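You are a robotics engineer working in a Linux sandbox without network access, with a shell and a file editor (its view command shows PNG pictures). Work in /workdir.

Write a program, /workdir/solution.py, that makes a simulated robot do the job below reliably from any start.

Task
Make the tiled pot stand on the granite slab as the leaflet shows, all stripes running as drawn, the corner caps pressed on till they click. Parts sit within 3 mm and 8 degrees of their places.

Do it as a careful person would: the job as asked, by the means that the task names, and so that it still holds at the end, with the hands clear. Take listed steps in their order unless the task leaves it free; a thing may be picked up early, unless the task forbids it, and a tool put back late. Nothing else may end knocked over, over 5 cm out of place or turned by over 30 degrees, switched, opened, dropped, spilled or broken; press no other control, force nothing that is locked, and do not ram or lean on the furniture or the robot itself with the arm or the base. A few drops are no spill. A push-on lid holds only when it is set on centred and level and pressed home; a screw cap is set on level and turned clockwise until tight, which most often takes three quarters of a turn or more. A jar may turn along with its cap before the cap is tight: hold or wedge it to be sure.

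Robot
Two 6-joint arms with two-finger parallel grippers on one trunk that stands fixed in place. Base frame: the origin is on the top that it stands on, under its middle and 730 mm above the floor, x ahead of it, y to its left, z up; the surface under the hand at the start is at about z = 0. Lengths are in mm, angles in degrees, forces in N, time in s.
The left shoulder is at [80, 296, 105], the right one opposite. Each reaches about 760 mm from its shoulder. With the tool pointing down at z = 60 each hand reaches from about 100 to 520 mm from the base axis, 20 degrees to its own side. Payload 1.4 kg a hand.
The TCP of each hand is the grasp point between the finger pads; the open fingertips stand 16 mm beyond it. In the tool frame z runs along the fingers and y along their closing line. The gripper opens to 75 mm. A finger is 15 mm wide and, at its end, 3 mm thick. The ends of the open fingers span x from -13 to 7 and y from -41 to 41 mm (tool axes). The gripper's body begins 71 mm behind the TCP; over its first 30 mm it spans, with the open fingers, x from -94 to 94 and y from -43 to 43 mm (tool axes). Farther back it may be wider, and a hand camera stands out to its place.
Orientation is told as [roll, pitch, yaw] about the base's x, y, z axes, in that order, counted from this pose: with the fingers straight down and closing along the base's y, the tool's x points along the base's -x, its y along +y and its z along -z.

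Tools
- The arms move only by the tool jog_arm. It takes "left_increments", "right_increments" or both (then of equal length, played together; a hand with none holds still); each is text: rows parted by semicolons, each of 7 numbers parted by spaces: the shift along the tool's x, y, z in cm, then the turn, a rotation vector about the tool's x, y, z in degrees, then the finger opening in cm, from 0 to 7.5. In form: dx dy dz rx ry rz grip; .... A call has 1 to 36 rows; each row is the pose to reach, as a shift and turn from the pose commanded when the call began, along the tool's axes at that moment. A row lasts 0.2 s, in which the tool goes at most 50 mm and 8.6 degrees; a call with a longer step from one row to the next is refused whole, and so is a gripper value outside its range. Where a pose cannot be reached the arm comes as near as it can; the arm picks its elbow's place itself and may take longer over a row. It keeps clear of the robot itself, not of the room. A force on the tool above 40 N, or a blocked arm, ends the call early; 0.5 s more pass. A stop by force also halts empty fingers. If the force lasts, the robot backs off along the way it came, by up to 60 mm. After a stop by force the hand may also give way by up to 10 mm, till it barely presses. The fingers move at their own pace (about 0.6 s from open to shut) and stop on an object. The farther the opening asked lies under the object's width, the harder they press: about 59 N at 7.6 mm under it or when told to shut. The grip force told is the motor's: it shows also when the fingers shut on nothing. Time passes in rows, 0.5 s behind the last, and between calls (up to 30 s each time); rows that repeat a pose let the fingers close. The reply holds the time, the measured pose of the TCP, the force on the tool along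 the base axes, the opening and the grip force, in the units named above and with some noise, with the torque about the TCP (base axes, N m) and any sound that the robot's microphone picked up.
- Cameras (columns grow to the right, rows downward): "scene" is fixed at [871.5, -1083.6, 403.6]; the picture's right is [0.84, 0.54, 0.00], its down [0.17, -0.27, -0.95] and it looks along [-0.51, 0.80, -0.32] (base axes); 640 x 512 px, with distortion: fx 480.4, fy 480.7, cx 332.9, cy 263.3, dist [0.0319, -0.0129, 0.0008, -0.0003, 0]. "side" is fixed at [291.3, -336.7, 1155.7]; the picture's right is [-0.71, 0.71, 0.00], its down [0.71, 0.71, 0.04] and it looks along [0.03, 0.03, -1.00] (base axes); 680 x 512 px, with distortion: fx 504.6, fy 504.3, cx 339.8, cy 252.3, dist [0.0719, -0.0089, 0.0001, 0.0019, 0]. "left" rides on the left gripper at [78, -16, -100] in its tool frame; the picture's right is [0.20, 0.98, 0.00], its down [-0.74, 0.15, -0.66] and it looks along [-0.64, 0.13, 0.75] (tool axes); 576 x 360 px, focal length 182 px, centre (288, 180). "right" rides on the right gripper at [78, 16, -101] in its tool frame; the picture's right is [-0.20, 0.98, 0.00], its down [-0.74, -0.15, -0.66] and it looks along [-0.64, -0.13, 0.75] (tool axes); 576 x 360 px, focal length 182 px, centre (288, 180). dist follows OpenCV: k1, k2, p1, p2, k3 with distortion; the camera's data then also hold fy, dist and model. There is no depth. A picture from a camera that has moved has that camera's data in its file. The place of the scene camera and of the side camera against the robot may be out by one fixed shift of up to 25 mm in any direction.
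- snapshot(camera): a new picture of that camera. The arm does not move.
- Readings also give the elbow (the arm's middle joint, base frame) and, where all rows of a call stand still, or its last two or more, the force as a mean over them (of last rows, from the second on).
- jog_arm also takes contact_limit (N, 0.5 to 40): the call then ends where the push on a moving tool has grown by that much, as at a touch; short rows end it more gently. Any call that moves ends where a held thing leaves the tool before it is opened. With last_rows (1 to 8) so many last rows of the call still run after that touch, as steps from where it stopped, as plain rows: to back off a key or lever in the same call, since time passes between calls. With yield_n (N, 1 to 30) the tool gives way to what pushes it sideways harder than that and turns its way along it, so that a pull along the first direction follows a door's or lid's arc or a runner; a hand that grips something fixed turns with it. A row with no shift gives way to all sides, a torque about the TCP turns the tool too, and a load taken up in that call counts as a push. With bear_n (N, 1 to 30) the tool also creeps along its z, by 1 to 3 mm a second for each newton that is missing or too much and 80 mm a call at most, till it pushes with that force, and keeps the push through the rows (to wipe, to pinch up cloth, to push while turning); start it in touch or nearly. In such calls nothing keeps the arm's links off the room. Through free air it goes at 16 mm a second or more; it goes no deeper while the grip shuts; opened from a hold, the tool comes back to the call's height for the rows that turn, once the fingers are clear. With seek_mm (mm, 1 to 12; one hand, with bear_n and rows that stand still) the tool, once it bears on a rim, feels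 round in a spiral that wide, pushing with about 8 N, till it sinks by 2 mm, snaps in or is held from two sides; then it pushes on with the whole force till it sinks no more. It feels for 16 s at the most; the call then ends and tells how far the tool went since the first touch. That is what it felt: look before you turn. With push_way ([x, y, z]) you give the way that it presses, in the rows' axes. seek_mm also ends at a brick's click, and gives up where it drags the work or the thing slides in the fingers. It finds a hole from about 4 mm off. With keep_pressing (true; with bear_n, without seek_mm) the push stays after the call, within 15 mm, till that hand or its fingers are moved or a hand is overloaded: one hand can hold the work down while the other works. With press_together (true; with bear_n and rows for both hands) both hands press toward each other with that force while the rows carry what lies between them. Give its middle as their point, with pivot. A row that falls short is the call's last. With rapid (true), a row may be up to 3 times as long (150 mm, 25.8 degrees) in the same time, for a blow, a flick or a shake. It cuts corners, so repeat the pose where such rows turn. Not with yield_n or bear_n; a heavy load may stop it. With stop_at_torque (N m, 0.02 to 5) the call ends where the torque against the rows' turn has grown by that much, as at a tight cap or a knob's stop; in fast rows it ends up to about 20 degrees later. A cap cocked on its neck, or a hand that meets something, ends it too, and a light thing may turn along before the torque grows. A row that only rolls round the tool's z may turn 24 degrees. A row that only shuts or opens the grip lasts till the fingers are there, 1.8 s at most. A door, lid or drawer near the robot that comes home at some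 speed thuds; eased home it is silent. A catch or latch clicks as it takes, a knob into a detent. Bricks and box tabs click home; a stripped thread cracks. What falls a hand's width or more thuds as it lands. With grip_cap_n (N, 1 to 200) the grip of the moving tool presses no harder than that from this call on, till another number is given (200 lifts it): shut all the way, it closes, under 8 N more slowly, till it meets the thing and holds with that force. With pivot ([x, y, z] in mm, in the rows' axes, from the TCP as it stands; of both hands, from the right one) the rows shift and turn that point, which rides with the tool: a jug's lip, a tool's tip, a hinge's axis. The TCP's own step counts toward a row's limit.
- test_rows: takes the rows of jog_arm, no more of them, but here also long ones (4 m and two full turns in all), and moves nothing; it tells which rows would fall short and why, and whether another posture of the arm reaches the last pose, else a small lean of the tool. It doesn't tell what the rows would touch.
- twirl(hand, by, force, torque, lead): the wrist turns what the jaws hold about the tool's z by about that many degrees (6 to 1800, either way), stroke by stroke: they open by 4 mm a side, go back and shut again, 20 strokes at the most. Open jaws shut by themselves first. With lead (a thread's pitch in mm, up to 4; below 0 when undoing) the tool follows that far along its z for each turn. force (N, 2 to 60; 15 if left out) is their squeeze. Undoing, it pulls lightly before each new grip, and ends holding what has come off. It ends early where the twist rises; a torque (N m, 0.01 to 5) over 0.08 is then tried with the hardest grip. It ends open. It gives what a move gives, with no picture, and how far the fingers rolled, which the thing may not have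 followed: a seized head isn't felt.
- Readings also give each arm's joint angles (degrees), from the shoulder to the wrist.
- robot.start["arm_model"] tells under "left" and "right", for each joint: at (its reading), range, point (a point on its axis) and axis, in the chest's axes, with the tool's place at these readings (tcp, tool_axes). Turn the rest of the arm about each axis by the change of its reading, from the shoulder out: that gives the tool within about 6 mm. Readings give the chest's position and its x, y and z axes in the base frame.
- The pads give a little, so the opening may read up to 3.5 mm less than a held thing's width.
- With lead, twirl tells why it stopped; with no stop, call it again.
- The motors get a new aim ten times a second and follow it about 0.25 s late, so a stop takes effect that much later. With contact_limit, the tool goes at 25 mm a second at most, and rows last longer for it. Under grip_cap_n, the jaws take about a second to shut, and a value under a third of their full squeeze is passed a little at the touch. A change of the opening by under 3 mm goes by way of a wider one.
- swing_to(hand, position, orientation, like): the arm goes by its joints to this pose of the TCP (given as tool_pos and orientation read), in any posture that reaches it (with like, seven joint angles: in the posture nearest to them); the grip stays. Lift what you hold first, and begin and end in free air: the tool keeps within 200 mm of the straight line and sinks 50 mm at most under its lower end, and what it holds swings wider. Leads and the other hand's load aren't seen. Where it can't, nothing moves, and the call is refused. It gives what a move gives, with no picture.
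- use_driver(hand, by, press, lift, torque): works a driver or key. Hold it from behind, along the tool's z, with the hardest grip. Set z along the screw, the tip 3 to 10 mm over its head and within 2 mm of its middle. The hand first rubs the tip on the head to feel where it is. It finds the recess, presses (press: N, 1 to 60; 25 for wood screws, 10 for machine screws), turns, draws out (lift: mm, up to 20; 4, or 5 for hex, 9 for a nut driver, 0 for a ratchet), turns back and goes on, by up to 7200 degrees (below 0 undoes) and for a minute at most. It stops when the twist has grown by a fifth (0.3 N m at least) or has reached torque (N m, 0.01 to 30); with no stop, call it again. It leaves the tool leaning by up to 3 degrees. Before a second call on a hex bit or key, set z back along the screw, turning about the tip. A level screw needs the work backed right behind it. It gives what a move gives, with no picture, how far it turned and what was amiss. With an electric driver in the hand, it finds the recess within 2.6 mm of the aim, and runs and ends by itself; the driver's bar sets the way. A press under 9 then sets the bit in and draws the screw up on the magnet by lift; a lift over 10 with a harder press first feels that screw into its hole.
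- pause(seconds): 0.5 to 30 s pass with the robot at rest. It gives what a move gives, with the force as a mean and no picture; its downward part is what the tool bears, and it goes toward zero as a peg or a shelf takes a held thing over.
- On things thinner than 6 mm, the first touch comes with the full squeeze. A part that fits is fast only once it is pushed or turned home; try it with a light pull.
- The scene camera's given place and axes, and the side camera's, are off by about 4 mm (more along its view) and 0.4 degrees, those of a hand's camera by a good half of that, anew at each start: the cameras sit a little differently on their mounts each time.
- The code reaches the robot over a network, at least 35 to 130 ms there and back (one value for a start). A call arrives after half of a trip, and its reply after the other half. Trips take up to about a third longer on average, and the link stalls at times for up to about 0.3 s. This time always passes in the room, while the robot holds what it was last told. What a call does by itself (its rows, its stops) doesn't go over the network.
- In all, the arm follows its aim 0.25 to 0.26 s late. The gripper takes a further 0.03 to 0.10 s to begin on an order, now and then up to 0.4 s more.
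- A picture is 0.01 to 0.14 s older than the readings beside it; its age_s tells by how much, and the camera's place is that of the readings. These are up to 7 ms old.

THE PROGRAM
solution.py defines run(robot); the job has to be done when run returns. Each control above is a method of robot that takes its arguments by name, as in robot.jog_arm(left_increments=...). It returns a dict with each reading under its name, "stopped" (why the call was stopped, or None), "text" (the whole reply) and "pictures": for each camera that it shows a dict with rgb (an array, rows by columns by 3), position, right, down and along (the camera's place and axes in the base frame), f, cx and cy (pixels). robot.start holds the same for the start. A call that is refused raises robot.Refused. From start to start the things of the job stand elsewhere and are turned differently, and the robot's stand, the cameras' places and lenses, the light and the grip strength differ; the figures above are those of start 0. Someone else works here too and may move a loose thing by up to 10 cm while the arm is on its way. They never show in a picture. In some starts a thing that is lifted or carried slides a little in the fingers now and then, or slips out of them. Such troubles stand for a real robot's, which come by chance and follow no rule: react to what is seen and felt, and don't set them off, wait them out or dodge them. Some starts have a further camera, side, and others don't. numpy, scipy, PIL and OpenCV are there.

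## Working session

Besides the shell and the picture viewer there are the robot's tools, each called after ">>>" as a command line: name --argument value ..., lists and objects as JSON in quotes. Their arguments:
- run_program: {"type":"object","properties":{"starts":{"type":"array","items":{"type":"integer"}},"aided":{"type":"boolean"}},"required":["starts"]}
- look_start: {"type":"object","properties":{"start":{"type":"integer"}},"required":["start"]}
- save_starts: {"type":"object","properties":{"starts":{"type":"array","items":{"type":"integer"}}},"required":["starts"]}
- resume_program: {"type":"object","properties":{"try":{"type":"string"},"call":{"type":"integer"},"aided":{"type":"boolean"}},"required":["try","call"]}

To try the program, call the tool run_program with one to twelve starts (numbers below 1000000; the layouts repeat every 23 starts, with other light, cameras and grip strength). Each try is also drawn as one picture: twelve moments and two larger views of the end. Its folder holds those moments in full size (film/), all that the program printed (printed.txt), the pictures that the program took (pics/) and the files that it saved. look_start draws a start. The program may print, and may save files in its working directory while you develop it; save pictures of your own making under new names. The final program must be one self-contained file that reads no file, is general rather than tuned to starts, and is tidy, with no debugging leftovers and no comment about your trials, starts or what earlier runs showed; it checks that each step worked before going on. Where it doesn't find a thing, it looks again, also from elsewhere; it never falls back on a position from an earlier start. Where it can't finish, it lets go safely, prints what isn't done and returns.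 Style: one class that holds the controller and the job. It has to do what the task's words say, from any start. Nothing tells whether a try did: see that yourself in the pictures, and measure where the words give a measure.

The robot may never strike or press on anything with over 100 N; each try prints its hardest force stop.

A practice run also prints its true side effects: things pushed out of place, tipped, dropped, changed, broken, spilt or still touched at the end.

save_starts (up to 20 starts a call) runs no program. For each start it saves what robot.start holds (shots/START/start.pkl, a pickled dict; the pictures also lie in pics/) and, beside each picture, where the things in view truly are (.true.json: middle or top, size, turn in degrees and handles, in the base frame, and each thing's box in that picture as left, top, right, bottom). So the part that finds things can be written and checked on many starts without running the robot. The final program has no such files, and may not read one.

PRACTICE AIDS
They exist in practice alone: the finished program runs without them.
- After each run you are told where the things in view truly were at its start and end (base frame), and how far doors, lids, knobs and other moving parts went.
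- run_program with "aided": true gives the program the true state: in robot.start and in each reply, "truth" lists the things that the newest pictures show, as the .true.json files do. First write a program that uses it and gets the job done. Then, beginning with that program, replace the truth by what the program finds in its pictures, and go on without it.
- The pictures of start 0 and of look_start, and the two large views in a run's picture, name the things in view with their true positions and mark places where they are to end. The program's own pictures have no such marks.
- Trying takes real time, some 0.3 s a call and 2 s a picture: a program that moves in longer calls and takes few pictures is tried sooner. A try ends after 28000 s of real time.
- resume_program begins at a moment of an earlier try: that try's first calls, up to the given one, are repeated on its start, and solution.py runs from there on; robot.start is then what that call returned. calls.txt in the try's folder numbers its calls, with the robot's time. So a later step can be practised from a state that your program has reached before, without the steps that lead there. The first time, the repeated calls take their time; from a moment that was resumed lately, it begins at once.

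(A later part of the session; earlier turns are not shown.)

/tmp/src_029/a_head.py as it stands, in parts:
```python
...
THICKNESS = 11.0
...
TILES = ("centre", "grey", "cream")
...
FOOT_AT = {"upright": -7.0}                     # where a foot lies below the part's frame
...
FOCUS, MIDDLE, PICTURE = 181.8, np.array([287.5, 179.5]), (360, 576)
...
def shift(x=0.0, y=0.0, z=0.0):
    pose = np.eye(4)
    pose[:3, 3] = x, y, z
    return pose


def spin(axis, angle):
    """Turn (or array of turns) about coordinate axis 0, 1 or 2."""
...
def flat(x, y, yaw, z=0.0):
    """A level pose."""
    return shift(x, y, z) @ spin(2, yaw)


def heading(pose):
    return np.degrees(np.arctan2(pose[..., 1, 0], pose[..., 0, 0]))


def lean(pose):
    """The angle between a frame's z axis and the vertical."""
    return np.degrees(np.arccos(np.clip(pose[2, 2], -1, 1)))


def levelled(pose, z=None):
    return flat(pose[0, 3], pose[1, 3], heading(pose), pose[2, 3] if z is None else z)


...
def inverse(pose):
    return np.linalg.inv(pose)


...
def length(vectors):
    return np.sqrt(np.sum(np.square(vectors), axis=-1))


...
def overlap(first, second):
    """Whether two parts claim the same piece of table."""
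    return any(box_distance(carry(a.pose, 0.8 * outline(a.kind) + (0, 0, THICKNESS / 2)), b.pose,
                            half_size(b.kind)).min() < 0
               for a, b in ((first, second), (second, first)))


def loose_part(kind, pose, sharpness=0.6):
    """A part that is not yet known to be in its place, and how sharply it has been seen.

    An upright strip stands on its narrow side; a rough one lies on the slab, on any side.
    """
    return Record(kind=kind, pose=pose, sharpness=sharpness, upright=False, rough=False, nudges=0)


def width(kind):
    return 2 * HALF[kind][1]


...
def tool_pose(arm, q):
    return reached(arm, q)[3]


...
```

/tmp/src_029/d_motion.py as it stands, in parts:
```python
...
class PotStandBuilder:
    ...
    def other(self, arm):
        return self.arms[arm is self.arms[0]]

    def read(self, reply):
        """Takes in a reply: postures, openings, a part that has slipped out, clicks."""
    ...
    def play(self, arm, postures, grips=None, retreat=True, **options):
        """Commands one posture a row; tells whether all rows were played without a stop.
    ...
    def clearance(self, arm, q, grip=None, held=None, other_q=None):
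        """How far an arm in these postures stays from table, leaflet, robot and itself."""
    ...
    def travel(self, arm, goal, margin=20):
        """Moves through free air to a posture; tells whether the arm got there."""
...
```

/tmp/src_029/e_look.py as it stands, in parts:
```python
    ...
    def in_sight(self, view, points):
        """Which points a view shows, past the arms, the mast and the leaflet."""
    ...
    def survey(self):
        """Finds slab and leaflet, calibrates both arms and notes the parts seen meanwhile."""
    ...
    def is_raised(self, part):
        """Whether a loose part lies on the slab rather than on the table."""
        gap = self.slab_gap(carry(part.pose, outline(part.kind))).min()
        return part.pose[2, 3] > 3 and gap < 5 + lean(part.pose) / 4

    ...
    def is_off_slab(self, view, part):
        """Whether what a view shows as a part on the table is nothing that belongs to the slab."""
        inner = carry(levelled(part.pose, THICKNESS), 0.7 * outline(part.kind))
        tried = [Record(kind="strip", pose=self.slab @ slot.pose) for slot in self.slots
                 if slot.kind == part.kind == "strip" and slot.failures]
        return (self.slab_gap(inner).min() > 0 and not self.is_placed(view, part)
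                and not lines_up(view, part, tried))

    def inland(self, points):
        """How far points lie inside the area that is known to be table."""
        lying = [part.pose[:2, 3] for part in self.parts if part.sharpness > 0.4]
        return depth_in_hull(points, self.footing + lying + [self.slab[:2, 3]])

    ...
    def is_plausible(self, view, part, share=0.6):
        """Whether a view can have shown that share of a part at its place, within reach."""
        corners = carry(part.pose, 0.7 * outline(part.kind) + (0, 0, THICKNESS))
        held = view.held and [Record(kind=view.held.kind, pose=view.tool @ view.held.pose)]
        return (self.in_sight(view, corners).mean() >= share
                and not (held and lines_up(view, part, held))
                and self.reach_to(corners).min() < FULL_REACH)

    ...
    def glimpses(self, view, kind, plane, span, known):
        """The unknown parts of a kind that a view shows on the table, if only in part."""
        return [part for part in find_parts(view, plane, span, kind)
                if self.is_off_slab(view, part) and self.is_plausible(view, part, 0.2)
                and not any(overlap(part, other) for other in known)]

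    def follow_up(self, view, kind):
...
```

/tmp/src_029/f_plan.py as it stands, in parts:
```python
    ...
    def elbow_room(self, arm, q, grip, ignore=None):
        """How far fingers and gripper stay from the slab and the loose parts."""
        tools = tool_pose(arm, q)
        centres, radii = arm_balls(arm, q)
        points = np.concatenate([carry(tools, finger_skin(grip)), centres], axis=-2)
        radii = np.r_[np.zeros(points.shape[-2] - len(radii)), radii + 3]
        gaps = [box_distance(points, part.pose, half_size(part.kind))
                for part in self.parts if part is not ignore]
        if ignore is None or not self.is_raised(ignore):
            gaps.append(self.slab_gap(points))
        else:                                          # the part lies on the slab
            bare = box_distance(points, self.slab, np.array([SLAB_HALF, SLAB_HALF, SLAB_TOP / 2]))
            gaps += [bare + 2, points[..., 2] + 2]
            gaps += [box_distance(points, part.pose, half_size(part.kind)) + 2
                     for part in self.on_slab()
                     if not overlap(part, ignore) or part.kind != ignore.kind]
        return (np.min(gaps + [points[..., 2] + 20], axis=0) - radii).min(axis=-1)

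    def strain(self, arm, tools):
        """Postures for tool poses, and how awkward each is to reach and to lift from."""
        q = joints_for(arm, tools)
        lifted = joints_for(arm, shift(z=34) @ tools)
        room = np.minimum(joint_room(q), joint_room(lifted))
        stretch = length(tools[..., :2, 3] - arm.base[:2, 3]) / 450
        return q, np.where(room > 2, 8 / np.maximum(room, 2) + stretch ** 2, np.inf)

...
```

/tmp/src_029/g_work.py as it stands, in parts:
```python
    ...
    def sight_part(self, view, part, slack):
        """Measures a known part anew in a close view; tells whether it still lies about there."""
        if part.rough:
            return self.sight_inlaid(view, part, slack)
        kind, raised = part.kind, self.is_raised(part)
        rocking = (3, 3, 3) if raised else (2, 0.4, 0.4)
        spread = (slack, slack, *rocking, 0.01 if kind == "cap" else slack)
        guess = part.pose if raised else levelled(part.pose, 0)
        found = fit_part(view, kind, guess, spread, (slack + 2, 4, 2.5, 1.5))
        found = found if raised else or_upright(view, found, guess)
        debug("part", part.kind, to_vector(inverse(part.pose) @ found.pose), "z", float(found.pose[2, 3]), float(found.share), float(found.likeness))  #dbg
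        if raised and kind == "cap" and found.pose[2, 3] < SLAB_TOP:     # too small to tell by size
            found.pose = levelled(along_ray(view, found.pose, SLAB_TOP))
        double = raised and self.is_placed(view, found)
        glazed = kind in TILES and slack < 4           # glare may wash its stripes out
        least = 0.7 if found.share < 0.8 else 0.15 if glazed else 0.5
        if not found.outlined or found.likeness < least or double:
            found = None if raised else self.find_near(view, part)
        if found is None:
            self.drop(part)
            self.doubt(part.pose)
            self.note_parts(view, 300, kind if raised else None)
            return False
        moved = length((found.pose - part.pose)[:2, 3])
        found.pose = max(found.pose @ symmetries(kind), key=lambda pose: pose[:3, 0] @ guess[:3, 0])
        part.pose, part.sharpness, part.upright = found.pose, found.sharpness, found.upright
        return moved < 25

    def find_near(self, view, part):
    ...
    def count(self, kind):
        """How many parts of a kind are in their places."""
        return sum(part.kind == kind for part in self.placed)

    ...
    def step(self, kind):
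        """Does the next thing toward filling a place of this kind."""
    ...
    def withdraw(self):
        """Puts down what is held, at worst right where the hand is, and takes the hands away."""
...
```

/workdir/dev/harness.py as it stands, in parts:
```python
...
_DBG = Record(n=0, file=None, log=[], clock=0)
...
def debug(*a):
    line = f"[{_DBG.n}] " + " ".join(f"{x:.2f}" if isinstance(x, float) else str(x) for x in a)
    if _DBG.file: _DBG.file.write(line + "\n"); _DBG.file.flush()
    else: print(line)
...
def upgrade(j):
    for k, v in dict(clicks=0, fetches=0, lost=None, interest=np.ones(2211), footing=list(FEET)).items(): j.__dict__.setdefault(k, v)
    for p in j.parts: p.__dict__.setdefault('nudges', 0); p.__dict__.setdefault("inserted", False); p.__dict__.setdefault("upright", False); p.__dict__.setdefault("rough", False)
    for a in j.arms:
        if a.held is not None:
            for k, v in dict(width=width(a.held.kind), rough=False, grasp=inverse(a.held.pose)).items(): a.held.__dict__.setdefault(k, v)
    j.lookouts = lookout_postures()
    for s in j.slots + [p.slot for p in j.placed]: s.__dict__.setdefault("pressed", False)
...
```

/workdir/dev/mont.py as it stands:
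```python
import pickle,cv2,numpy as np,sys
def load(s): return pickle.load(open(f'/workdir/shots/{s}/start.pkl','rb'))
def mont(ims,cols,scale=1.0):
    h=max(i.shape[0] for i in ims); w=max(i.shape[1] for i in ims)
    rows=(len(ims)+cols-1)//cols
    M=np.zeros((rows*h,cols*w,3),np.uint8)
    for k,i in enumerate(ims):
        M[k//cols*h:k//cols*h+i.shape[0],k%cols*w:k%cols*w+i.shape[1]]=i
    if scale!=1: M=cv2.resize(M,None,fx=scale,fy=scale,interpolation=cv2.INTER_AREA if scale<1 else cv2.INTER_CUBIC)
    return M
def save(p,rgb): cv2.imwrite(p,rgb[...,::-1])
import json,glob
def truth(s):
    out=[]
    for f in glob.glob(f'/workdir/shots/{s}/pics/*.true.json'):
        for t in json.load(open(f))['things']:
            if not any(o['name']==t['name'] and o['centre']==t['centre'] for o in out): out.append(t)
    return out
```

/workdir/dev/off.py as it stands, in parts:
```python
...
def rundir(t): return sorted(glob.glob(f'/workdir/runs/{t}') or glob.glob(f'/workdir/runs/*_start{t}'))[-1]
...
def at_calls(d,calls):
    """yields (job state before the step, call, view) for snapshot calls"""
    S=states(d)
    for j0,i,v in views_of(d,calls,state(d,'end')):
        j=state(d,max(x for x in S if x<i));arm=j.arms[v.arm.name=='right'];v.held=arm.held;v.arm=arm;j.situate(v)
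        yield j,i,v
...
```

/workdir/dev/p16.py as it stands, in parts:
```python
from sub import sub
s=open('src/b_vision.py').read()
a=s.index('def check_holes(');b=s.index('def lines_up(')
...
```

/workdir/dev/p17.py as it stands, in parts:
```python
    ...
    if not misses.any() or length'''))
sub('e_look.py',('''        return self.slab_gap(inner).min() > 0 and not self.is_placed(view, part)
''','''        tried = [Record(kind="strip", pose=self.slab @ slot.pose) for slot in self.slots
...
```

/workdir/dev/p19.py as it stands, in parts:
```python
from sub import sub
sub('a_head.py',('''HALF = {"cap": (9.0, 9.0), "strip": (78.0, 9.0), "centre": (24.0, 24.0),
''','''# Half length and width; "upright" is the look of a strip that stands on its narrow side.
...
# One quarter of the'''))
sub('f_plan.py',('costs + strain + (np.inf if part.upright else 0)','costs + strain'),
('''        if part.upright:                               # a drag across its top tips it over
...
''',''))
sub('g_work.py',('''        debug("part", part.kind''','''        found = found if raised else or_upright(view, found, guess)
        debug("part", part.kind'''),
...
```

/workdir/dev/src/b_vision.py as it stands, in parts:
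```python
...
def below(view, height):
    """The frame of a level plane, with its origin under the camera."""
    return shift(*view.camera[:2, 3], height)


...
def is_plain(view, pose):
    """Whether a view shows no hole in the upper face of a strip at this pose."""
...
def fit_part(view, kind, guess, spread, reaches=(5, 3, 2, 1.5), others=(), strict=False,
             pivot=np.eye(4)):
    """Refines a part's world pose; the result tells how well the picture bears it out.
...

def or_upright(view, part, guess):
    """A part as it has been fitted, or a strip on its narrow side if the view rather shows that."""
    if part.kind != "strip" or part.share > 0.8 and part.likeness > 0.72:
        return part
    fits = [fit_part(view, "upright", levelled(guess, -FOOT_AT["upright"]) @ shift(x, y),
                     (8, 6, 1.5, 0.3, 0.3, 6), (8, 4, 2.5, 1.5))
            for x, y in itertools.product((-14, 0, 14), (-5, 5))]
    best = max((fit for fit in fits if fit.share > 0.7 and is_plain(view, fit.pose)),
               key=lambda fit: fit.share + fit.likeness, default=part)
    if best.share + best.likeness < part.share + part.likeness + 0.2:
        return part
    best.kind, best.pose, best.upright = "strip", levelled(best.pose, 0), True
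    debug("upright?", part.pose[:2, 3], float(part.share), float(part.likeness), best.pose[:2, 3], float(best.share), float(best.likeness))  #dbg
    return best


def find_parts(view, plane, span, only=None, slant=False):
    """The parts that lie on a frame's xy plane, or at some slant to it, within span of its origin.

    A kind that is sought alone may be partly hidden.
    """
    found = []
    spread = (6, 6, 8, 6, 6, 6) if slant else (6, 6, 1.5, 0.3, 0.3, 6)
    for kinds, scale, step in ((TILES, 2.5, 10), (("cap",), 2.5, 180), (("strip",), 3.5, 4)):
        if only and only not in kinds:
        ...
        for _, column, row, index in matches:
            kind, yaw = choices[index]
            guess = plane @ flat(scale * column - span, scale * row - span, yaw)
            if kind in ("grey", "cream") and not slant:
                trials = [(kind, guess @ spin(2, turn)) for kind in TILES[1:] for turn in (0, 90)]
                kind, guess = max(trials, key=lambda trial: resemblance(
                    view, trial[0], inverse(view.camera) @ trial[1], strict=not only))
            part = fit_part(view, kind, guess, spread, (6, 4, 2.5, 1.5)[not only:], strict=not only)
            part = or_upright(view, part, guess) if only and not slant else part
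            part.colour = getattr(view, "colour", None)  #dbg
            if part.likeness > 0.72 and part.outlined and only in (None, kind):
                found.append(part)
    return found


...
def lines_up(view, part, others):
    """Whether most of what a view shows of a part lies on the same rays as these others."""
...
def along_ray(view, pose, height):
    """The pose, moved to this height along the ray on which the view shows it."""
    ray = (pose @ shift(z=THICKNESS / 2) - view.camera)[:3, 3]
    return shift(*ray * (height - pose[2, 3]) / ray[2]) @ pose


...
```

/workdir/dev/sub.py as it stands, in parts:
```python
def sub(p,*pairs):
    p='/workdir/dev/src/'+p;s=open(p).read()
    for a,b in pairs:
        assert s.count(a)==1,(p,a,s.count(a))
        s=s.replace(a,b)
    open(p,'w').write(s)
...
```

View /workdir/dev/a.png

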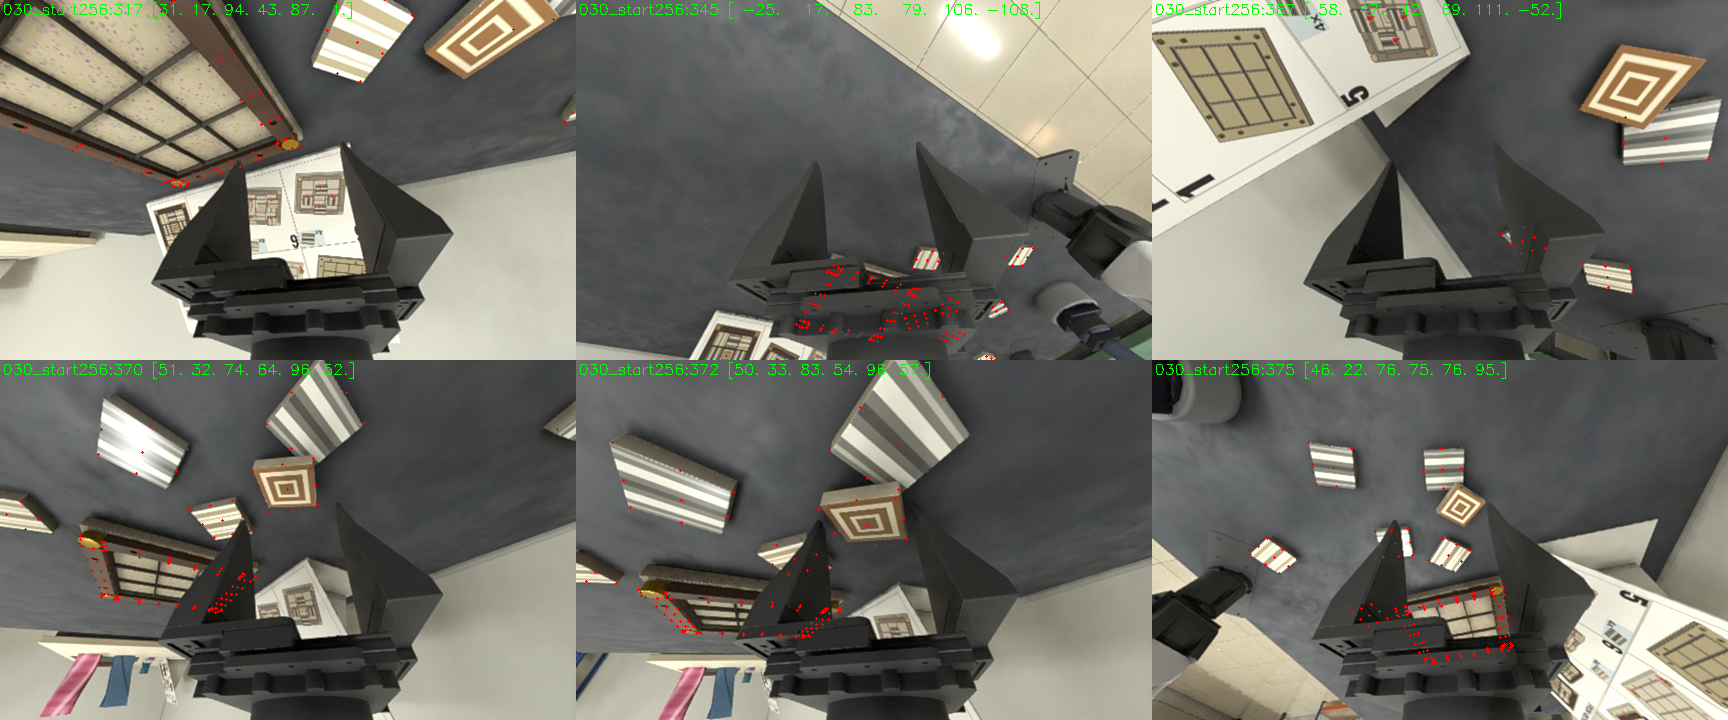

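```bash
cd /workdir/dev && grep -h "LOST" ../runs/0{21,24,25,30}_start*/debug.txt | awk '{print $3}' | sort | uniq -c; cp -r src /tmp/src_030 && cat > p21.py <<'E'
from sub import sub
import re
s=open('src/b_vision.py').read()
a=s.index('def or_upright(');b=s.index('def find_parts(')
s=s[:a]+'''def upright_fits(view, guess):
    """Yields the fits of a strip that stands on its narrow side."""
    for x, y in itertools.product((-14, 0, 14), (-5, 5)):
        fit = fit_part(view, "upright", levelled(guess, -FOOT_AT["upright"]) @ shift(x, y),
                       (8, 6, 1.5, 0.3, 0.3, 6), (8, 4, 2.5, 1.5))
        if is_plain(view, fit.pose):
            fit.kind, fit.pose, fit.upright = "strip", levelled(fit.pose, 0), True
            yield fit


def propped_fits(view, kind, guess):
    """Yields the fits of a strip or tile that lies or leans on another part."""
    slant, roll, turn = (5, 2, 180) if kind == "strip" else (15, 8, 90)
    slopes = [way @ spin(1, slant) @ inverse(way) for way in spin(2, np.arange(0.0, 360, turn))]
    for height, slope in [(THICKNESS, np.eye(4))] + [(6, slope) for slope in slopes]:
        fit = fit_part(view, kind, along_ray(view, guess, height) @ slope, (6, 6, 3, roll, 8, 6),
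                       (8, 6, 4, 2.5, 1.5))
        if 3.5 < fit.pose[2, 3] < THICKNESS + 4 and fit.likeness > 0.72:
            fit.propped = True
            yield fit


def or_fallen(view, part, guess):
    """A part as it has been fitted flat on the table, unless the view rather shows it otherwise."""
    if part.kind == "cap" or part.share > 0.8 and part.likeness > 0.72:
        return part
    fits = itertools.chain(upright_fits(view, guess) if part.kind == "strip" else (),
                           propped_fits(view, part.kind, guess))
    best = max((fit for fit in fits if fit.share > 0.7), default=part,
               key=lambda fit: fit.share + fit.likeness)
    if best is not part: debug("fallen?", part.kind, "upright" if best.upright else "propped", float(part.share), float(part.likeness), best.pose[:3, 3], float(lean(best.pose)), float(best.share), float(best.likeness))  #dbg
    return best if best.share + best.likeness > part.share + part.likeness + 0.2 else part


'''+s[b:]
s=s.replace('or_upright(view, part, guess) if only','or_fallen(view, part, guess) if only')
open('src/b_vision.py','w').write(s)
sub('a_head.py',('''    An upright strip stands on its narrow side; a rough one lies on the slab, on any side.
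    """
    return Record(kind=kind, pose=pose, sharpness=sharpness, upright=False, rough=False, nudges=0)
''','''    A propped part rests on another.  An upright strip stands on its narrow side; a rough one
    lies on the slab, on any side.
    """
    return Record(kind=kind, pose=pose, sharpness=sharpness, nudges=0, propped=False,
                  upright=False, rough=False)
'''))
sub('g_work.py',('or_upright(view, found, guess)','or_fallen(view, found, guess)'),
('''found.sharpness, found.upright
''','''found.sharpness, found.upright
        part.propped = (part.propped or found.propped) and found.pose[2, 3] > 2
'''))
sub('e_look.py',('''lies on the slab rather than on the table."""''','''rests on the slab or on another part rather than on the table."""'''),
('''        return part.pose[2, 3] > 3 and gap''','''        return part.propped or part.pose[2, 3] > 3 and gap'''))
E
PYTHONPATH=. python3 p21.py; sed -i 's/p.__dict__.setdefault("rough", False)/p.__dict__.setdefault("rough", False); p.__dict__.setdefault("propped", False)/' harness.py
cat > t129.py <<'E'
from off import *
import io,contextlib
d=rundir(sys.argv[1]);a,b=int(sys.argv[2]),int(sys.argv[3]);kind=sys.argv[4]
o=io.StringIO();R=[]
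with contextlib.redirect_stdout(o):
  for j,i,v in at_calls(d,range(a,b)):
    t=time.time();F=j.glimpses(v,kind,below(v,0),520,[p for p in j.parts if p.kind!=kind])
    P=np.array([[314,29,17.]]);vis=j.in_sight(v,P)[0]
    R.append(f"{i} {time.time()-t:.1f}s vis {vis} {FOCUS/length(P[0]-v.camera[:3,3]):.2f} "+str([(p.pose[:3,3].round().astype(int).tolist(),round(lean(p.pose)),'P'*p.propped+'U'*p.upright,round(float(p.share),2),round(float(p.likeness),2)) for p in F]))
print('\n'.join(r for r in R if 'True' in r or '[(' in r))
E
python3 t129.py 030_start256 315 470 centre
```

```text
      2 centre
      4 cream
      6 grey
      1 strip
317 1.0s vis True 0.87 [([311, 31, 7], 12, 'P', 1.0, 0.97)]
320 1.0s vis True 0.61 [([311, 30, 7], 12, 'P', 0.99, 0.94)]
322 0.7s vis True 0.62 []
324 0.6s vis True 0.57 [([312, 27, 8], 12, 'P', 0.89, 0.93)]
333 1.3s vis True 0.66 [([311, 29, 6], 11, 'P', 0.98, 0.89)]
340 1.1s vis True 0.42 []
367 0.4s vis True 0.84 [([313, 29, 8], 1, '', 0.81, 0.93)]
370 0.5s vis True 1.08 [([312, 30, 8], 12, 'P', 0.98, 0.97)]
372 0.4s vis True 1.44 [([311, 31, 7], 12, 'P', 0.98, 0.97)]
375 0.4s vis True 0.71 [([312, 30, 9], 12, 'P', 1.0, 0.95)]
420 1.2s vis True 0.61 [([311, 31, 7], 12, 'P', 0.96, 0.94), ([311, 30, 7], 12, 'P', 0.97, 0.94)]
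422 0.8s vis True 0.56 [([312, 31, 6], 11, 'P', 0.91, 0.92)]
424 0.8s vis True 0.62 [([309, 28, 8], 12, 'P', 1.0, 0.95)]
431 1.0s vis True 0.66 []
443 0.3s vis True 0.71 []
```

```bash
cd /workdir/dev && cat x_drop.py; cat > t130.py <<'E'
from off import *
import io,contextlib
for d in sorted(glob.glob('/workdir/runs/030_start*'))[int(sys.argv[1])::2]:
    if '256' in d: continue
    calls={}
    for l in open(d+'/debug.txt'):
        m=re.match(r'\[(\d+)\] (part|search) (strip|grey|cream|centre)',l)
        if m and (m[2]=='search' or float(l.split()[-2])<=0.8 or float(l.split()[-1])<=.72): calls[int(m[1])]=m[3]
        m=re.match(r'\[(\d+)\] JUDGE (strip|grey|cream|centre)',l)
        if m and int(m[1])%2==0: calls[int(m[1])]=m[2]
    o=io.StringIO()
    with contextlib.redirect_stdout(o):
        R=[(i,j,j.glimpses(v,calls[i],below(v,0),520,[])) for j,i,v in at_calls(d,list(calls))]
    print(d[-12:],len(R),sum(len(F) for _,_,F in R),[(i,p.kind,p.pose[:3,3].round().astype(int).tolist(),round(lean(p.pose)),round(float(p.share),2),round(float(p.sharpness),2),'known' if any(overlap(p,k) for k in j.parts) else 'NEW') for i,j,F in R for p in F if p.propped],flush=True)
E
(timeout 400 python3 t130.py 0 > o0.txt 2>&1 &); timeout 400 python3 t130.py 1 > o1.txt 2>&1; sleep 5; cat o0.txt o1.txt
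```

```text
LIMIT = 2100
def main(job):
    job.survey()
    rng = np.random.default_rng(int(abs(job.slab[0, 3]) * 1000))
    plan = {'cap': rng.integers(0, 7), 'strip': rng.integers(0, 4), 'centre': rng.integers(0, 2), 'grey': rng.integers(0, 4), 'cream': rng.integers(0, 4)}
    debug('plan', plan)
    plain = job.follow
    def follow(arm, path):
        held = arm.held
        if held is None or plan.get(held.kind) != job.count(held.kind): return plain(arm, path)
        rows = paced(arm.side, path, 36, 7.5)
        local = carry(inverse(job.slab), (tool_pose(arm, rows) @ held.pose)[:, :3, 3])
        over = np.flatnonzero(np.abs(local[:, :2]).max(1) < (150 if held.kind == 'strip' else 120))
        if not len(over): return plain(arm, path)
        k = rng.choice(over); del plan[held.kind]
        rows = np.vstack([rows, rows[-1], rows[-1], rows[-1]])[:k + 3]
        grips = [arm.grip] * k + [width(held.kind) + 6] * 3
        debug('INJECT', held.kind, job.count(held.kind), local[k])
        job.play(arm, rows, grips)
        job.play(arm, np.array([arm.command] * 4), [width(held.kind) + 6] * 2 + [arm.grip] * 2)
        arm.command, arm.unsure = arm.q.copy(), True
        return False
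    job.follow = follow
    job.survey = lambda: None
    job.work()
030_start254 12 6 []
030_start258 19 16 [(202, 'strip', [543, -516, 15], 7, 0.91, 0.37, 'NEW')]
030_start260 16 10 []
030_start264 17 9 []
030_start268 14 6 []
030_start255 12 5 [(196, 'strip', [523, -353, 7], 2, 0.93, 0.78, 'NEW')]
030_start257 10 2 []
030_start259 9 4 []
030_start263 31 5 []
030_start266 15 13 [(151, 'strip', [218, -518, 7], 3, 1.0, 0.59, 'NEW')]
030_start269 19 6 []
```

```bash
cd /workdir/dev && cat > p22.py <<'E'
from sub import sub
sub('e_look.py',('''        return [part for part in find_parts(view, plane, span, kind)
                if self.is_off_slab(view, part) and self.is_plausible(view, part, 0.2)
                and not any(overlap(part, other) for other in known)]
''','''        alike = [other for other in known if other.kind == kind]
        return [part for part in find_parts(view, plane, span, kind)
                if self.is_off_slab(view, part) and self.is_plausible(view, part, 0.2)
                and not any(overlap(part, other) for other in known)
                and not (part.propped and lines_up(view, part, alike))]
'''))
sub('f_plan.py',('''        else:                                          # the part lies on the slab
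''','''        else:
'''))
E
PYTHONPATH=. python3 p22.py; cat > x_prop.py <<'E'

LIMIT = 1100
def main(job):
    job.survey()
    rng = np.random.default_rng(int(abs(job.slab[0, 3]) * 1000))
    deliver, plan = job.deliver, {('strip', 0), ('centre', 0), ('grey', 0), ('grey', 1), ('cream', 0)}
    def dropping(arm):
        held = arm.held; key = held.kind, job.count(held.kind)
        if key not in plan: return deliver(arm)
        tool = tool_pose(arm, arm.q); now = tool @ held.pose
        for k in range(200):
            under = job.parts[rng.integers(len(job.parts))]
            if under.kind == 'cap' and rng.random() < 0.7: continue
            a, r = rng.uniform(0, 6.3), rng.uniform(15, 48) if under.kind in TILES else rng.uniform(0, 25)
            spot = flat(under.pose[0, 3] + r * np.cos(a), under.pose[1, 3] + r * np.sin(a), heading(now) + rng.uniform(-60, 60), 48)
            q, cost = job.strain(arm, spot @ inverse(held.pose))
            if cost < 2.0 and job.clearance(arm, q, held=held) > 25 and job.inland(spot[None, :3, 3])[0] > 20 and spot[0, 3] > 130: break
        plan.discard(key)
        if k == 199 or not job.travel(arm, q) or arm.held is None: return
        debug('INJECT', held.kind, 'on', under.kind, spot[:2, 3], r)
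        job.play(arm, np.array([arm.command] * 5), [width(held.kind) + 6] * 3 + [arm.grip] * 2)
    job.deliver = dropping
    for kind, n in (('strip', 1), ('centre', 1), ('grey', 2), ('cream', 1)):
        for i in range(14):
            if job.count(kind) >= n: break
            c = job.count(kind); job.step(kind)
        for i in range(14 if kind == 'grey' and job.count(kind) == 1 else 0):
            if job.count(kind) < n: job.step(kind)
        print(kind, job.count(kind), _DBG.n, end='; ')
    job.withdraw()
E
./build.sh x_prop.py
```

```text
2652 ../solution.py
```

>>> run_program --starts '[25,26,27,30,33,36,38,24]'

```text
start 25: the program ran to its end; ended at 457 s after 235 calls; force stops 0; side effects: none; picture: runs/031_start25/film.png
truly, at the start (base frame, mm): granite slab middle [330.0, -50.0, 12.0], turned -90.0 degrees; brown centre tile middle [481.0, -42.0, 6.0], turned -148.0 degrees; grey striped tile middle [288.0, 199.0, 6.0], turned 100.0 degrees; grey striped tile middle [349.0, 121.0, 6.0], turned -79.0 degrees; grey striped tile middle [264.0, 394.0, 6.0], turned -91.0 degrees; grey striped tile middle [89.0, 80.0, 6.0], turned 72.0 degrees; cream striped tile middle [498.0, 237.0, 6.0], turned 23.0 degrees; cream striped tile middle [118.0, -23.0, 6.0], turned 122.0 degrees; cream striped tile middle [200.0, 137.0, 6.0], turned 163.0 degrees; cream striped tile middle [433.0, 141.0, 6.0], turned -109.0 degrees; walnut edge strip middle [170.0, -147.0, 6.0], turned -69.0 degrees; walnut edge strip middle [368.0, -253.0, 6.0], turned -21.0 degrees; walnut edge strip middle [140.0, -422.0, 6.0], turned -40.0 degrees; walnut edge strip middle [470.0, -392.0, 6.0], turned 60.0 degrees; brass corner cap middle [499.0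, -220.0, 6.0], turned 114.0 degrees; brass corner cap middle [475.0, -158.0, 6.0], turned -88.0 degrees
truly, at the end (base frame, mm): granite slab middle [330.0, -50.0, 12.0], turned -90.0 degrees; brown centre tile middle [330.0, -50.0, 22.0], turned 0.0 degrees; grey striped tile middle [278.0, -50.0, 22.0], turned 90.0 degrees; grey striped tile middle [330.0, 2.0, 22.0], turned 180.0 degrees; grey striped tile middle [207.0, 130.0, 17.0], turned -79.0 degrees; grey striped tile middle [89.0, 80.0, 6.0], turned 72.0 degrees; cream striped tile middle [498.0, 237.0, 6.0], turned 23.0 degrees; cream striped tile middle [118.0, -23.0, 6.0], turned 122.0 degrees; cream striped tile middle [200.0, 138.0, 6.0], turned 163.0 degrees; cream striped tile middle [382.0, 2.0, 22.0], turned 0.0 degrees; walnut edge strip middle [378.0, -293.0, 14.0], turned -139.0 degrees; walnut edge strip middle [368.0, -253.0, 6.0], turned -21.0 degrees; walnut edge strip middle [140.0, -422.0, 6.0], turned -40.0 degrees; walnut edge strip middle [240.0, -51.0, 22.0], turned -90.0 degrees; brass corner cap middle [499.0, -220.0, 6.0], turned 114.0 degrees; brass corner cap middle [475.0, -158.0, 6.0], turned -88.0 degrees
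strip 1 87; centre 1 129; grey 2 187; cream 1 233;

start 26: the program ran to its end; ended at 521 s after 278 calls; force stops 0; side effects: none; picture: runs/031_start26/film.png
truly, at the start (base frame, mm): granite slab middle [465.0, -181.0, 12.0], turned -132.0 degrees; brown centre tile middle [379.0, 165.0, 6.0], turned 15.0 degrees; grey striped tile middle [274.0, 58.0, 6.0], turned 35.0 degrees; grey striped tile middle [269.0, -72.0, 6.0], turned 37.0 degrees; grey striped tile middle [157.0, -12.0, 6.0], turned 25.0 degrees; grey striped tile middle [298.0, 268.0, 6.0], turned -23.0 degrees; cream striped tile middle [355.0, -46.0, 6.0], turned -87.0 degrees; cream striped tile middle [185.0, 249.0, 6.0], turned 39.0 degrees; cream striped tile middle [119.0, -194.0, 6.0], turned 68.0 degrees; cream striped tile middle [300.0, -249.0, 6.0], turned -118.0 degrees; walnut edge strip middle [408.0, -394.0, 6.0], turned -73.0 degrees; walnut edge strip middle [542.0, -327.0, 6.0], turned 33.0 degrees; walnut edge strip middle [640.0, -324.0, 6.0], turned 41.0 degrees; walnut edge strip middle [700.0, -357.0, 6.0], turned -153.0 degrees; brass corner cap middle [551.0, -409.0, 6.0], turned 22.0 degrees; brass corner cap middle [741.0, -416.0, 6.0], turned -165.0 degrees
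truly, at the end (base frame, mm): granite slab middle [465.0, -181.0, 12.0], turned -132.0 degrees; brown centre tile middle [465.0, -181.0, 22.0], turned 49.0 degrees; grey striped tile middle [431.0, -220.0, 22.0], turned -42.0 degrees; grey striped tile middle [217.0, 3.0, 6.0], turned -5.0 degrees; grey striped tile middle [427.0, -146.0, 22.0], turned -132.0 degrees; grey striped tile middle [298.0, 268.0, 6.0], turned -23.0 degrees; cream striped tile middle [150.0, -151.0, 6.0], turned -113.0 degrees; cream striped tile middle [185.0, 249.0, 6.0], turned 39.0 degrees; cream striped tile middle [119.0, -194.0, 6.0], turned 69.0 degrees; cream striped tile middle [391.0, -185.0, 22.0], turned 138.0 degrees; walnut edge strip middle [406.0, -247.0, 22.0], turned -42.0 degrees; walnut edge strip middle [542.0, -327.0, 6.0], turned 33.0 degrees; walnut edge strip middle [640.0, -324.0, 6.0], turned 41.0 degrees; walnut edge strip middle [700.0, -357.0, 6.0], turned -153.0 degrees; brass corner cap middle [551.0, -409.0, 6.0], turned 22.0 degrees; brass corner cap middle [741.0, -416.0, 6.0], turned -165.0 degrees
strip 1 116; centre 1 153; grey 2 246; cream 1 276;

start 27: the program ran to its end; ended at 436 s after 242 calls; force stops 0; side effects: none; picture: runs/031_start27/film.png
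truly, at the start (base frame, mm): granite slab middle [295.0, -52.0, 12.0], turned -1.0 degrees; brown centre tile middle [317.0, 137.0, 6.0], turned -49.0 degrees; grey striped tile middle [229.0, 205.0, 6.0], turned -29.0 degrees; grey striped tile middle [345.0, 359.0, 6.0], turned 161.0 degrees; grey striped tile middle [437.0, 270.0, 6.0], turned -11.0 degrees; grey striped tile middle [346.0, 274.0, 6.0], turned 138.0 degrees; cream striped tile middle [95.0, 80.0, 6.0], turned 48.0 degrees; cream striped tile middle [169.0, 320.0, 6.0], turned 138.0 degrees; cream striped tile middle [466.0, -50.0, 6.0], turned 4.0 degrees; cream striped tile middle [423.0, 152.0, 6.0], turned 134.0 degrees; walnut edge strip middle [323.0, -230.0, 6.0], turned 11.0 degrees; walnut edge strip middle [305.0, -330.0, 6.0], turned -180.0 degrees; walnut edge strip middle [306.0, -499.0, 6.0], turned -68.0 degrees; walnut edge strip middle [495.0, -367.0, 6.0], turned -37.0 degrees; brass corner cap middle [480.0, -158.0, 6.0], turned -139.0 degrees; brass corner cap middle [487.0, -207.0, 6.0], turned -36.0 degrees
truly, at the end (base frame, mm): granite slab middle [295.0, -52.0, 12.0], turned -1.0 degrees; brown centre tile middle [296.0, -52.0, 22.0], turned -1.0 degrees; grey striped tile middle [243.0, -50.0, 22.0], turned -91.0 degrees; grey striped tile middle [459.0, 167.0, 13.0], turned 131.0 degrees; grey striped tile middle [437.0, 270.0, 6.0], turned -11.0 degrees; grey striped tile middle [296.0, 0.0, 22.0], turned -1.0 degrees; cream striped tile middle [245.0, 1.0, 22.0], turned 89.0 degrees; cream striped tile middle [472.0, 206.0, 13.0], turned 154.0 degrees; cream striped tile middle [466.0, -50.0, 6.0], turned 4.0 degrees; cream striped tile middle [423.0,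 152.0, 6.0], turned 134.0 degrees; walnut edge strip middle [323.0, -230.0, 6.0], turned 11.0 degrees; walnut edge strip middle [294.0, -141.0, 22.0], turned 179.0 degrees; walnut edge strip middle [306.0, -499.0, 6.0], turned -68.0 degrees; walnut edge strip middle [495.0, -367.0, 6.0], turned -37.0 degrees; brass corner cap middle [481.0, -158.0, 5.0], turned -137.0 degrees; brass corner cap middle [487.0, -209.0, 6.0], turned -35.0 degrees
strip 1 119; centre 1 155; grey 2 213; cream 1 240;

start 30: the program ran to its end; ended at 526 s after 278 calls; force stops 0; side effects: none; picture: runs/031_start30/film.png
truly, at the start (base frame, mm): granite slab middle [310.0, -39.0, 12.0], turned -95.0 degrees; brown centre tile middle [209.0, 347.0, 6.0], turned -43.0 degrees; grey striped tile middle [366.0, 242.0, 6.0], turned -39.0 degrees; grey striped tile middle [410.0, 121.0, 6.0], turned 66.0 degrees; grey striped tile middle [516.0, 239.0, 6.0], turned 123.0 degrees; grey striped tile middle [257.0, 176.0, 6.0], turned -28.0 degrees; cream striped tile middle [137.0, 89.0, 6.0], turned -9.0 degrees; cream striped tile middle [535.0, 373.0, 6.0], turned 142.0 degrees; cream striped tile middle [236.0, 262.0, 6.0], turned 142.0 degrees; cream striped tile middle [474.0, 18.0, 6.0], turned -22.0 degrees; walnut edge strip middle [41.0, -149.0, 6.0], turned 55.0 degrees; walnut edge strip middle [253.0, -265.0, 6.0], turned 178.0 degrees; walnut edge strip middle [417.0, -415.0, 6.0], turned -100.0 degrees; walnut edge strip middle [148.0, -352.0, 6.0], turned -89.0 degrees; brass corner cap middle [209.0, -211.0, 6.0], turned 178.0 degrees; brass corner cap middle [437.0, -179.0, 6.0], turned -18.0 degrees
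truly, at the end (base frame, mm): granite slab middle [310.0, -39.0, 12.0], turned -95.0 degrees; brown centre tile middle [311.0, -39.0, 22.0], turned 85.0 degrees; grey striped tile middle [315.0, 13.0, 22.0], turned 175.0 degrees; grey striped tile middle [425.0, 136.0, 6.0], turned 79.0 degrees; grey striped tile middle [516.0, 239.0, 6.0], turned 123.0 degrees; grey striped tile middle [259.0, -34.0, 22.0], turned -95.0 degrees; cream striped tile middle [137.0, 89.0, 6.0], turned -9.0 degrees; cream striped tile middle [631.0, 365.0, 6.0], turned 146.0 degrees; cream striped tile middle [415.0, 142.0, 17.0], turned -177.0 degrees; cream striped tile middle [263.0, 18.0, 22.0], turned -95.0 degrees; walnut edge strip middle [41.0, -149.0, 6.0], turned 55.0 degrees; walnut edge strip middle [302.0, -127.0, 22.0], turned 175.0 degrees; walnut edge strip middle [417.0, -415.0, 6.0], turned -100.0 degrees; walnut edge strip middle [148.0, -352.0, 6.0], turned -89.0 degrees; brass corner cap middle [209.0, -211.0, 6.0], turned 178.0 degrees; brass corner cap middle [437.0, -179.0, 6.0], turned -18.0 degrees
strip 1 90; centre 1 126; grey 2 240; cream 1 276;

start 33: the program ran to its end; ended at 556 s after 267 calls; force stops 0; side effects: none; picture: runs/031_start33/film.png
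truly, at the start (base frame, mm): granite slab middle [336.0, 58.0, 12.0], turned -91.0 degrees; brown centre tile middle [395.0, 511.0, 6.0], turned 118.0 degrees; grey striped tile middle [129.0, 94.0, 6.0], turned -37.0 degrees; grey striped tile middle [136.0, 232.0, 6.0], turned -178.0 degrees; grey striped tile middle [534.0, 288.0, 6.0], turned -30.0 degrees; grey striped tile middle [256.0, 239.0, 6.0], turned 160.0 degrees; cream striped tile middle [351.0, 297.0, 6.0], turned -62.0 degrees; cream striped tile middle [184.0, 422.0, 6.0], turned 73.0 degrees; cream striped tile middle [449.0, 297.0, 6.0], turned -153.0 degrees; cream striped tile middle [176.0, 315.0, 6.0], turned -178.0 degrees; walnut edge strip middle [39.0, -181.0, 6.0], turned 7.0 degrees; walnut edge strip middle [198.0, -364.0, 6.0], turned -14.0 degrees; walnut edge strip middle [338.0, -283.0, 6.0], turned -113.0 degrees; walnut edge strip middle [379.0, -132.0, 6.0], turned 164.0 degrees; brass corner cap middle [104.0, -117.0, 6.0], turned -10.0 degrees; brass corner cap middle [249.0, -276.0, 6.0], turned -81.0 degrees
truly, at the end (base frame, mm): granite slab middle [336.0, 58.0, 12.0], turned -91.0 degrees; brown centre tile middle [335.0, 58.0, 22.0], turned 89.0 degrees; grey striped tile middle [283.0, 59.0, 22.0], turned 89.0 degrees; grey striped tile middle [136.0, 232.0, 6.0], turned -178.0 degrees; grey striped tile middle [336.0, 111.0, 22.0], turned 179.0 degrees; grey striped tile middle [192.0, 223.0, 6.0], turned 165.0 degrees; cream striped tile middle [284.0, 111.0, 22.0], turned -91.0 degrees; cream striped tile middle [182.0, 276.0, 17.0], turned 51.0 degrees; cream striped tile middle [449.0, 297.0, 6.0], turned -153.0 degrees; cream striped tile middle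 [176.0, 315.0, 6.0], turned -178.0 degrees; walnut edge strip middle [39.0, -181.0, 6.0], turned 7.0 degrees; walnut edge strip middle [198.0, -364.0, 6.0], turned -14.0 degrees; walnut edge strip middle [338.0, -283.0, 6.0], turned -113.0 degrees; walnut edge strip middle [335.0, -31.0, 22.0], turned 179.0 degrees; brass corner cap middle [104.0, -117.0, 6.0], turned -10.0 degrees; brass corner cap middle [249.0, -276.0, 6.0], turned -81.0 degrees
strip 1 87; centre 1 178; grey 2 237; cream 1 265;

start 36: the program ran to its end; ended at 491 s after 268 calls; force stops 0; side effects: none; picture: runs/031_start36/film.png
truly, at the start (base frame, mm): granite slab middle [330.0, -150.0, 12.0], turned -90.0 degrees; brown centre tile middle [301.0, 173.0, 6.0], turned 90.0 degrees; grey striped tile middle [134.0, 191.0, 6.0], turned 103.0 degrees; grey striped tile middle [492.0, -105.0, 6.0], turned -164.0 degrees; grey striped tile middle [218.0, 106.0, 6.0], turned 139.0 degrees; grey striped tile middle [126.0, -27.0, 6.0], turned -48.0 degrees; cream striped tile middle [424.0, 281.0, 6.0], turned 32.0 degrees; cream striped tile middle [398.0, 104.0, 6.0], turned -28.0 degrees; cream striped tile middle [171.0, -132.0, 6.0], turned -52.0 degrees; cream striped tile middle [405.0, 15.0, 6.0], turned -19.0 degrees; walnut edge strip middle [426.0, -302.0, 6.0], turned -173.0 degrees; walnut edge strip middle [257.0, -380.0, 6.0], turned -155.0 degrees; walnut edge strip middle [203.0, -516.0, 6.0], turned -171.0 degrees; walnut edge strip middle [461.0, -512.0, 6.0], turned -91.0 degrees; brass corner cap middle [139.0, -325.0, 6.0], turned -93.0 degrees; brass corner cap middle [183.0, -231.0, 6.0], turned 23.0 degrees
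truly, at the end (base frame, mm): granite slab middle [330.0, -150.0, 12.0], turned -90.0 degrees; brown centre tile middle [330.0, -150.0, 22.0], turned 0.0 degrees; grey striped tile middle [134.0, 191.0, 6.0], turned 103.0 degrees; grey striped tile middle [492.0, -105.0, 6.0], turned -164.0 degrees; grey striped tile middle [330.0, -202.0, 22.0], turned -180.0 degrees; grey striped tile middle [278.0, -150.0, 22.0], turned -90.0 degrees; cream striped tile middle [424.0, 281.0, 6.0], turned 32.0 degrees; cream striped tile middle [398.0, 104.0, 6.0], turned -28.0 degrees; cream striped tile middle [278.0, -202.0, 22.0], turned -180.0 degrees; cream striped tile middle [405.0, 15.0, 6.0], turned -19.0 degrees; walnut edge strip middle [330.0, -240.0, 22.0], turned 180.0 degrees; walnut edge strip middle [257.0, -381.0, 6.0], turned -156.0 degrees; walnut edge strip middle [203.0, -516.0, 6.0], turned -171.0 degrees; walnut edge strip middle [461.0, -512.0, 6.0], turned -91.0 degrees; brass corner cap middle [139.0, -325.0, 6.0], turned -93.0 degrees; brass corner cap middle [184.0, -232.0, 5.0], turned 22.0 degrees
strip 1 140; centre 1 175; grey 2 240; cream 1 266;

start 38: the program ran to its end; ended at 455 s after 238 calls; force stops 0; side effects: none; picture: runs/031_start38/film.png
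truly, at the start (base frame, mm): granite slab middle [343.0, -11.0, 12.0], turned 177.0 degrees; brown centre tile middle [157.0, 52.0, 6.0], turned -102.0 degrees; grey striped tile middle [294.0, 186.0, 6.0], turned 23.0 degrees; grey striped tile middle [324.0, 435.0, 6.0], turned -88.0 degrees; grey striped tile middle [505.0, 326.0, 6.0], turned 16.0 degrees; grey striped tile middle [158.0, 425.0, 6.0], turned -34.0 degrees; cream striped tile middle [285.0, 263.0, 6.0], turned 165.0 degrees; cream striped tile middle [27.0, 121.0, 6.0], turned 144.0 degrees; cream striped tile middle [418.0, 201.0, 6.0], turned 109.0 degrees; cream striped tile middle [176.0, 262.0, 6.0], turned 105.0 degrees; walnut edge strip middle [292.0, -144.0, 6.0], turned 2.0 degrees; walnut edge strip middle [369.0, -216.0, 6.0], turned 1.0 degrees; walnut edge strip middle [461.0, -335.0, 6.0], turned -175.0 degrees; walnut edge strip middle [225.0, -369.0, 6.0], turned 123.0 degrees; brass corner cap middle [145.0, -75.0, 6.0], turned -94.0 degrees; brass corner cap middle [178.0, -141.0, 6.0], turned 165.0 degrees
truly, at the end (base frame, mm): granite slab middle [343.0, -11.0, 12.0], turned 177.0 degrees; brown centre tile middle [343.0, -11.0, 22.0], turned -93.0 degrees; grey striped tile middle [143.0, -110.0, 11.0], turned 36.0 degrees; grey striped tile middle [345.0, 41.0, 22.0], turned 178.0 degrees; grey striped tile middle [505.0, 326.0, 6.0], turned 16.0 degrees; grey striped tile middle [291.0, -9.0, 22.0], turned -93.0 degrees; cream striped tile middle [294.0, 43.0, 22.0], turned -93.0 degrees; cream striped tile middle [27.0, 121.0, 6.0], turned 144.0 degrees; cream striped tile middle [418.0, 201.0, 6.0], turned 109.0 degrees; cream striped tile middle [176.0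, 262.0, 6.0], turned 105.0 degrees; walnut edge strip middle [292.0, -145.0, 6.0], turned 2.0 degrees; walnut edge strip middle [369.0, -216.0, 6.0], turned 1.0 degrees; walnut edge strip middle [461.0, -335.0, 6.0], turned -175.0 degrees; walnut edge strip middle [338.0, -101.0, 22.0], turned 177.0 degrees; brass corner cap middle [145.0, -75.0, 6.0], turned -94.0 degrees; brass corner cap middle [179.0, -143.0, 6.0], turned 163.0 degrees
strip 1 110; centre 1 138; grey 2 200; cream 1 236;

start 24: the program ran to its end; ended at 446 s after 232 calls; force stops 0; side effects: none; picture: runs/031_start24/film.png
truly, at the start (base frame, mm): granite slab middle [418.0, 169.0, 12.0], turned -136.0 degrees; brown centre tile middle [378.0, 534.0, 6.0], turned -33.0 degrees; grey striped tile middle [273.0, 285.0, 6.0], turned 146.0 degrees; grey striped tile middle [629.0, 156.0, 6.0], turned -107.0 degrees; grey striped tile middle [419.0, 441.0, 6.0], turned -151.0 degrees; grey striped tile middle [577.0, 220.0, 6.0], turned -50.0 degrees; cream striped tile middle [616.0, 400.0, 6.0], turned 22.0 degrees; cream striped tile middle [517.0, 299.0, 6.0], turned -124.0 degrees; cream striped tile middle [714.0, 190.0, 6.0], turned -140.0 degrees; cream striped tile middle [682.0, 465.0, 6.0], turned -150.0 degrees; walnut edge strip middle [263.0, 29.0, 6.0], turned -40.0 degrees; walnut edge strip middle [344.0, -99.0, 6.0], turned -158.0 degrees; walnut edge strip middle [206.0, -37.0, 6.0], turned 172.0 degrees; walnut edge strip middle [124.0, -151.0, 6.0], turned -39.0 degrees; brass corner cap middle [325.0, 350.0, 6.0], turned 171.0 degrees; brass corner cap middle [252.0, 117.0, 6.0], turned 73.0 degrees
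truly, at the end (base frame, mm): granite slab middle [418.0, 169.0, 12.0], turned -136.0 degrees; brown centre tile middle [418.0, 169.0, 22.0], turned 44.0 degrees; grey striped tile middle [381.0, 206.0, 22.0], turned 44.0 degrees; grey striped tile middle [629.0, 156.0, 6.0], turned -107.0 degrees; grey striped tile middle [380.0, 132.0, 22.0], turned -46.0 degrees; grey striped tile middle [577.0, 220.0, 6.0], turned -50.0 degrees; cream striped tile middle [591.0, 205.0, 17.0], turned 19.0 degrees; cream striped tile middle [344.0, 169.0, 22.0], turned 134.0 degrees; cream striped tile middle [714.0, 190.0, 6.0], turned -140.0 degrees; cream striped tile middle [682.0, 465.0, 6.0], turned -150.0 degrees; walnut edge strip middle [229.0, 276.0, 9.0], turned -65.0 degrees; walnut edge strip middle [344.0, -99.0, 6.0], turned -158.0 degrees; walnut edge strip middle [356.0, 232.0, 22.0], turned -136.0 degrees; walnut edge strip middle [124.0, -151.0, 6.0], turned -39.0 degrees; brass corner cap middle [325.0, 350.0, 5.0], turned 171.0 degrees; brass corner cap middle [252.0, 117.0, 6.0], turned 73.0 degrees
strip 1 91; centre 1 121; grey 2 185; cream 1 230;
```

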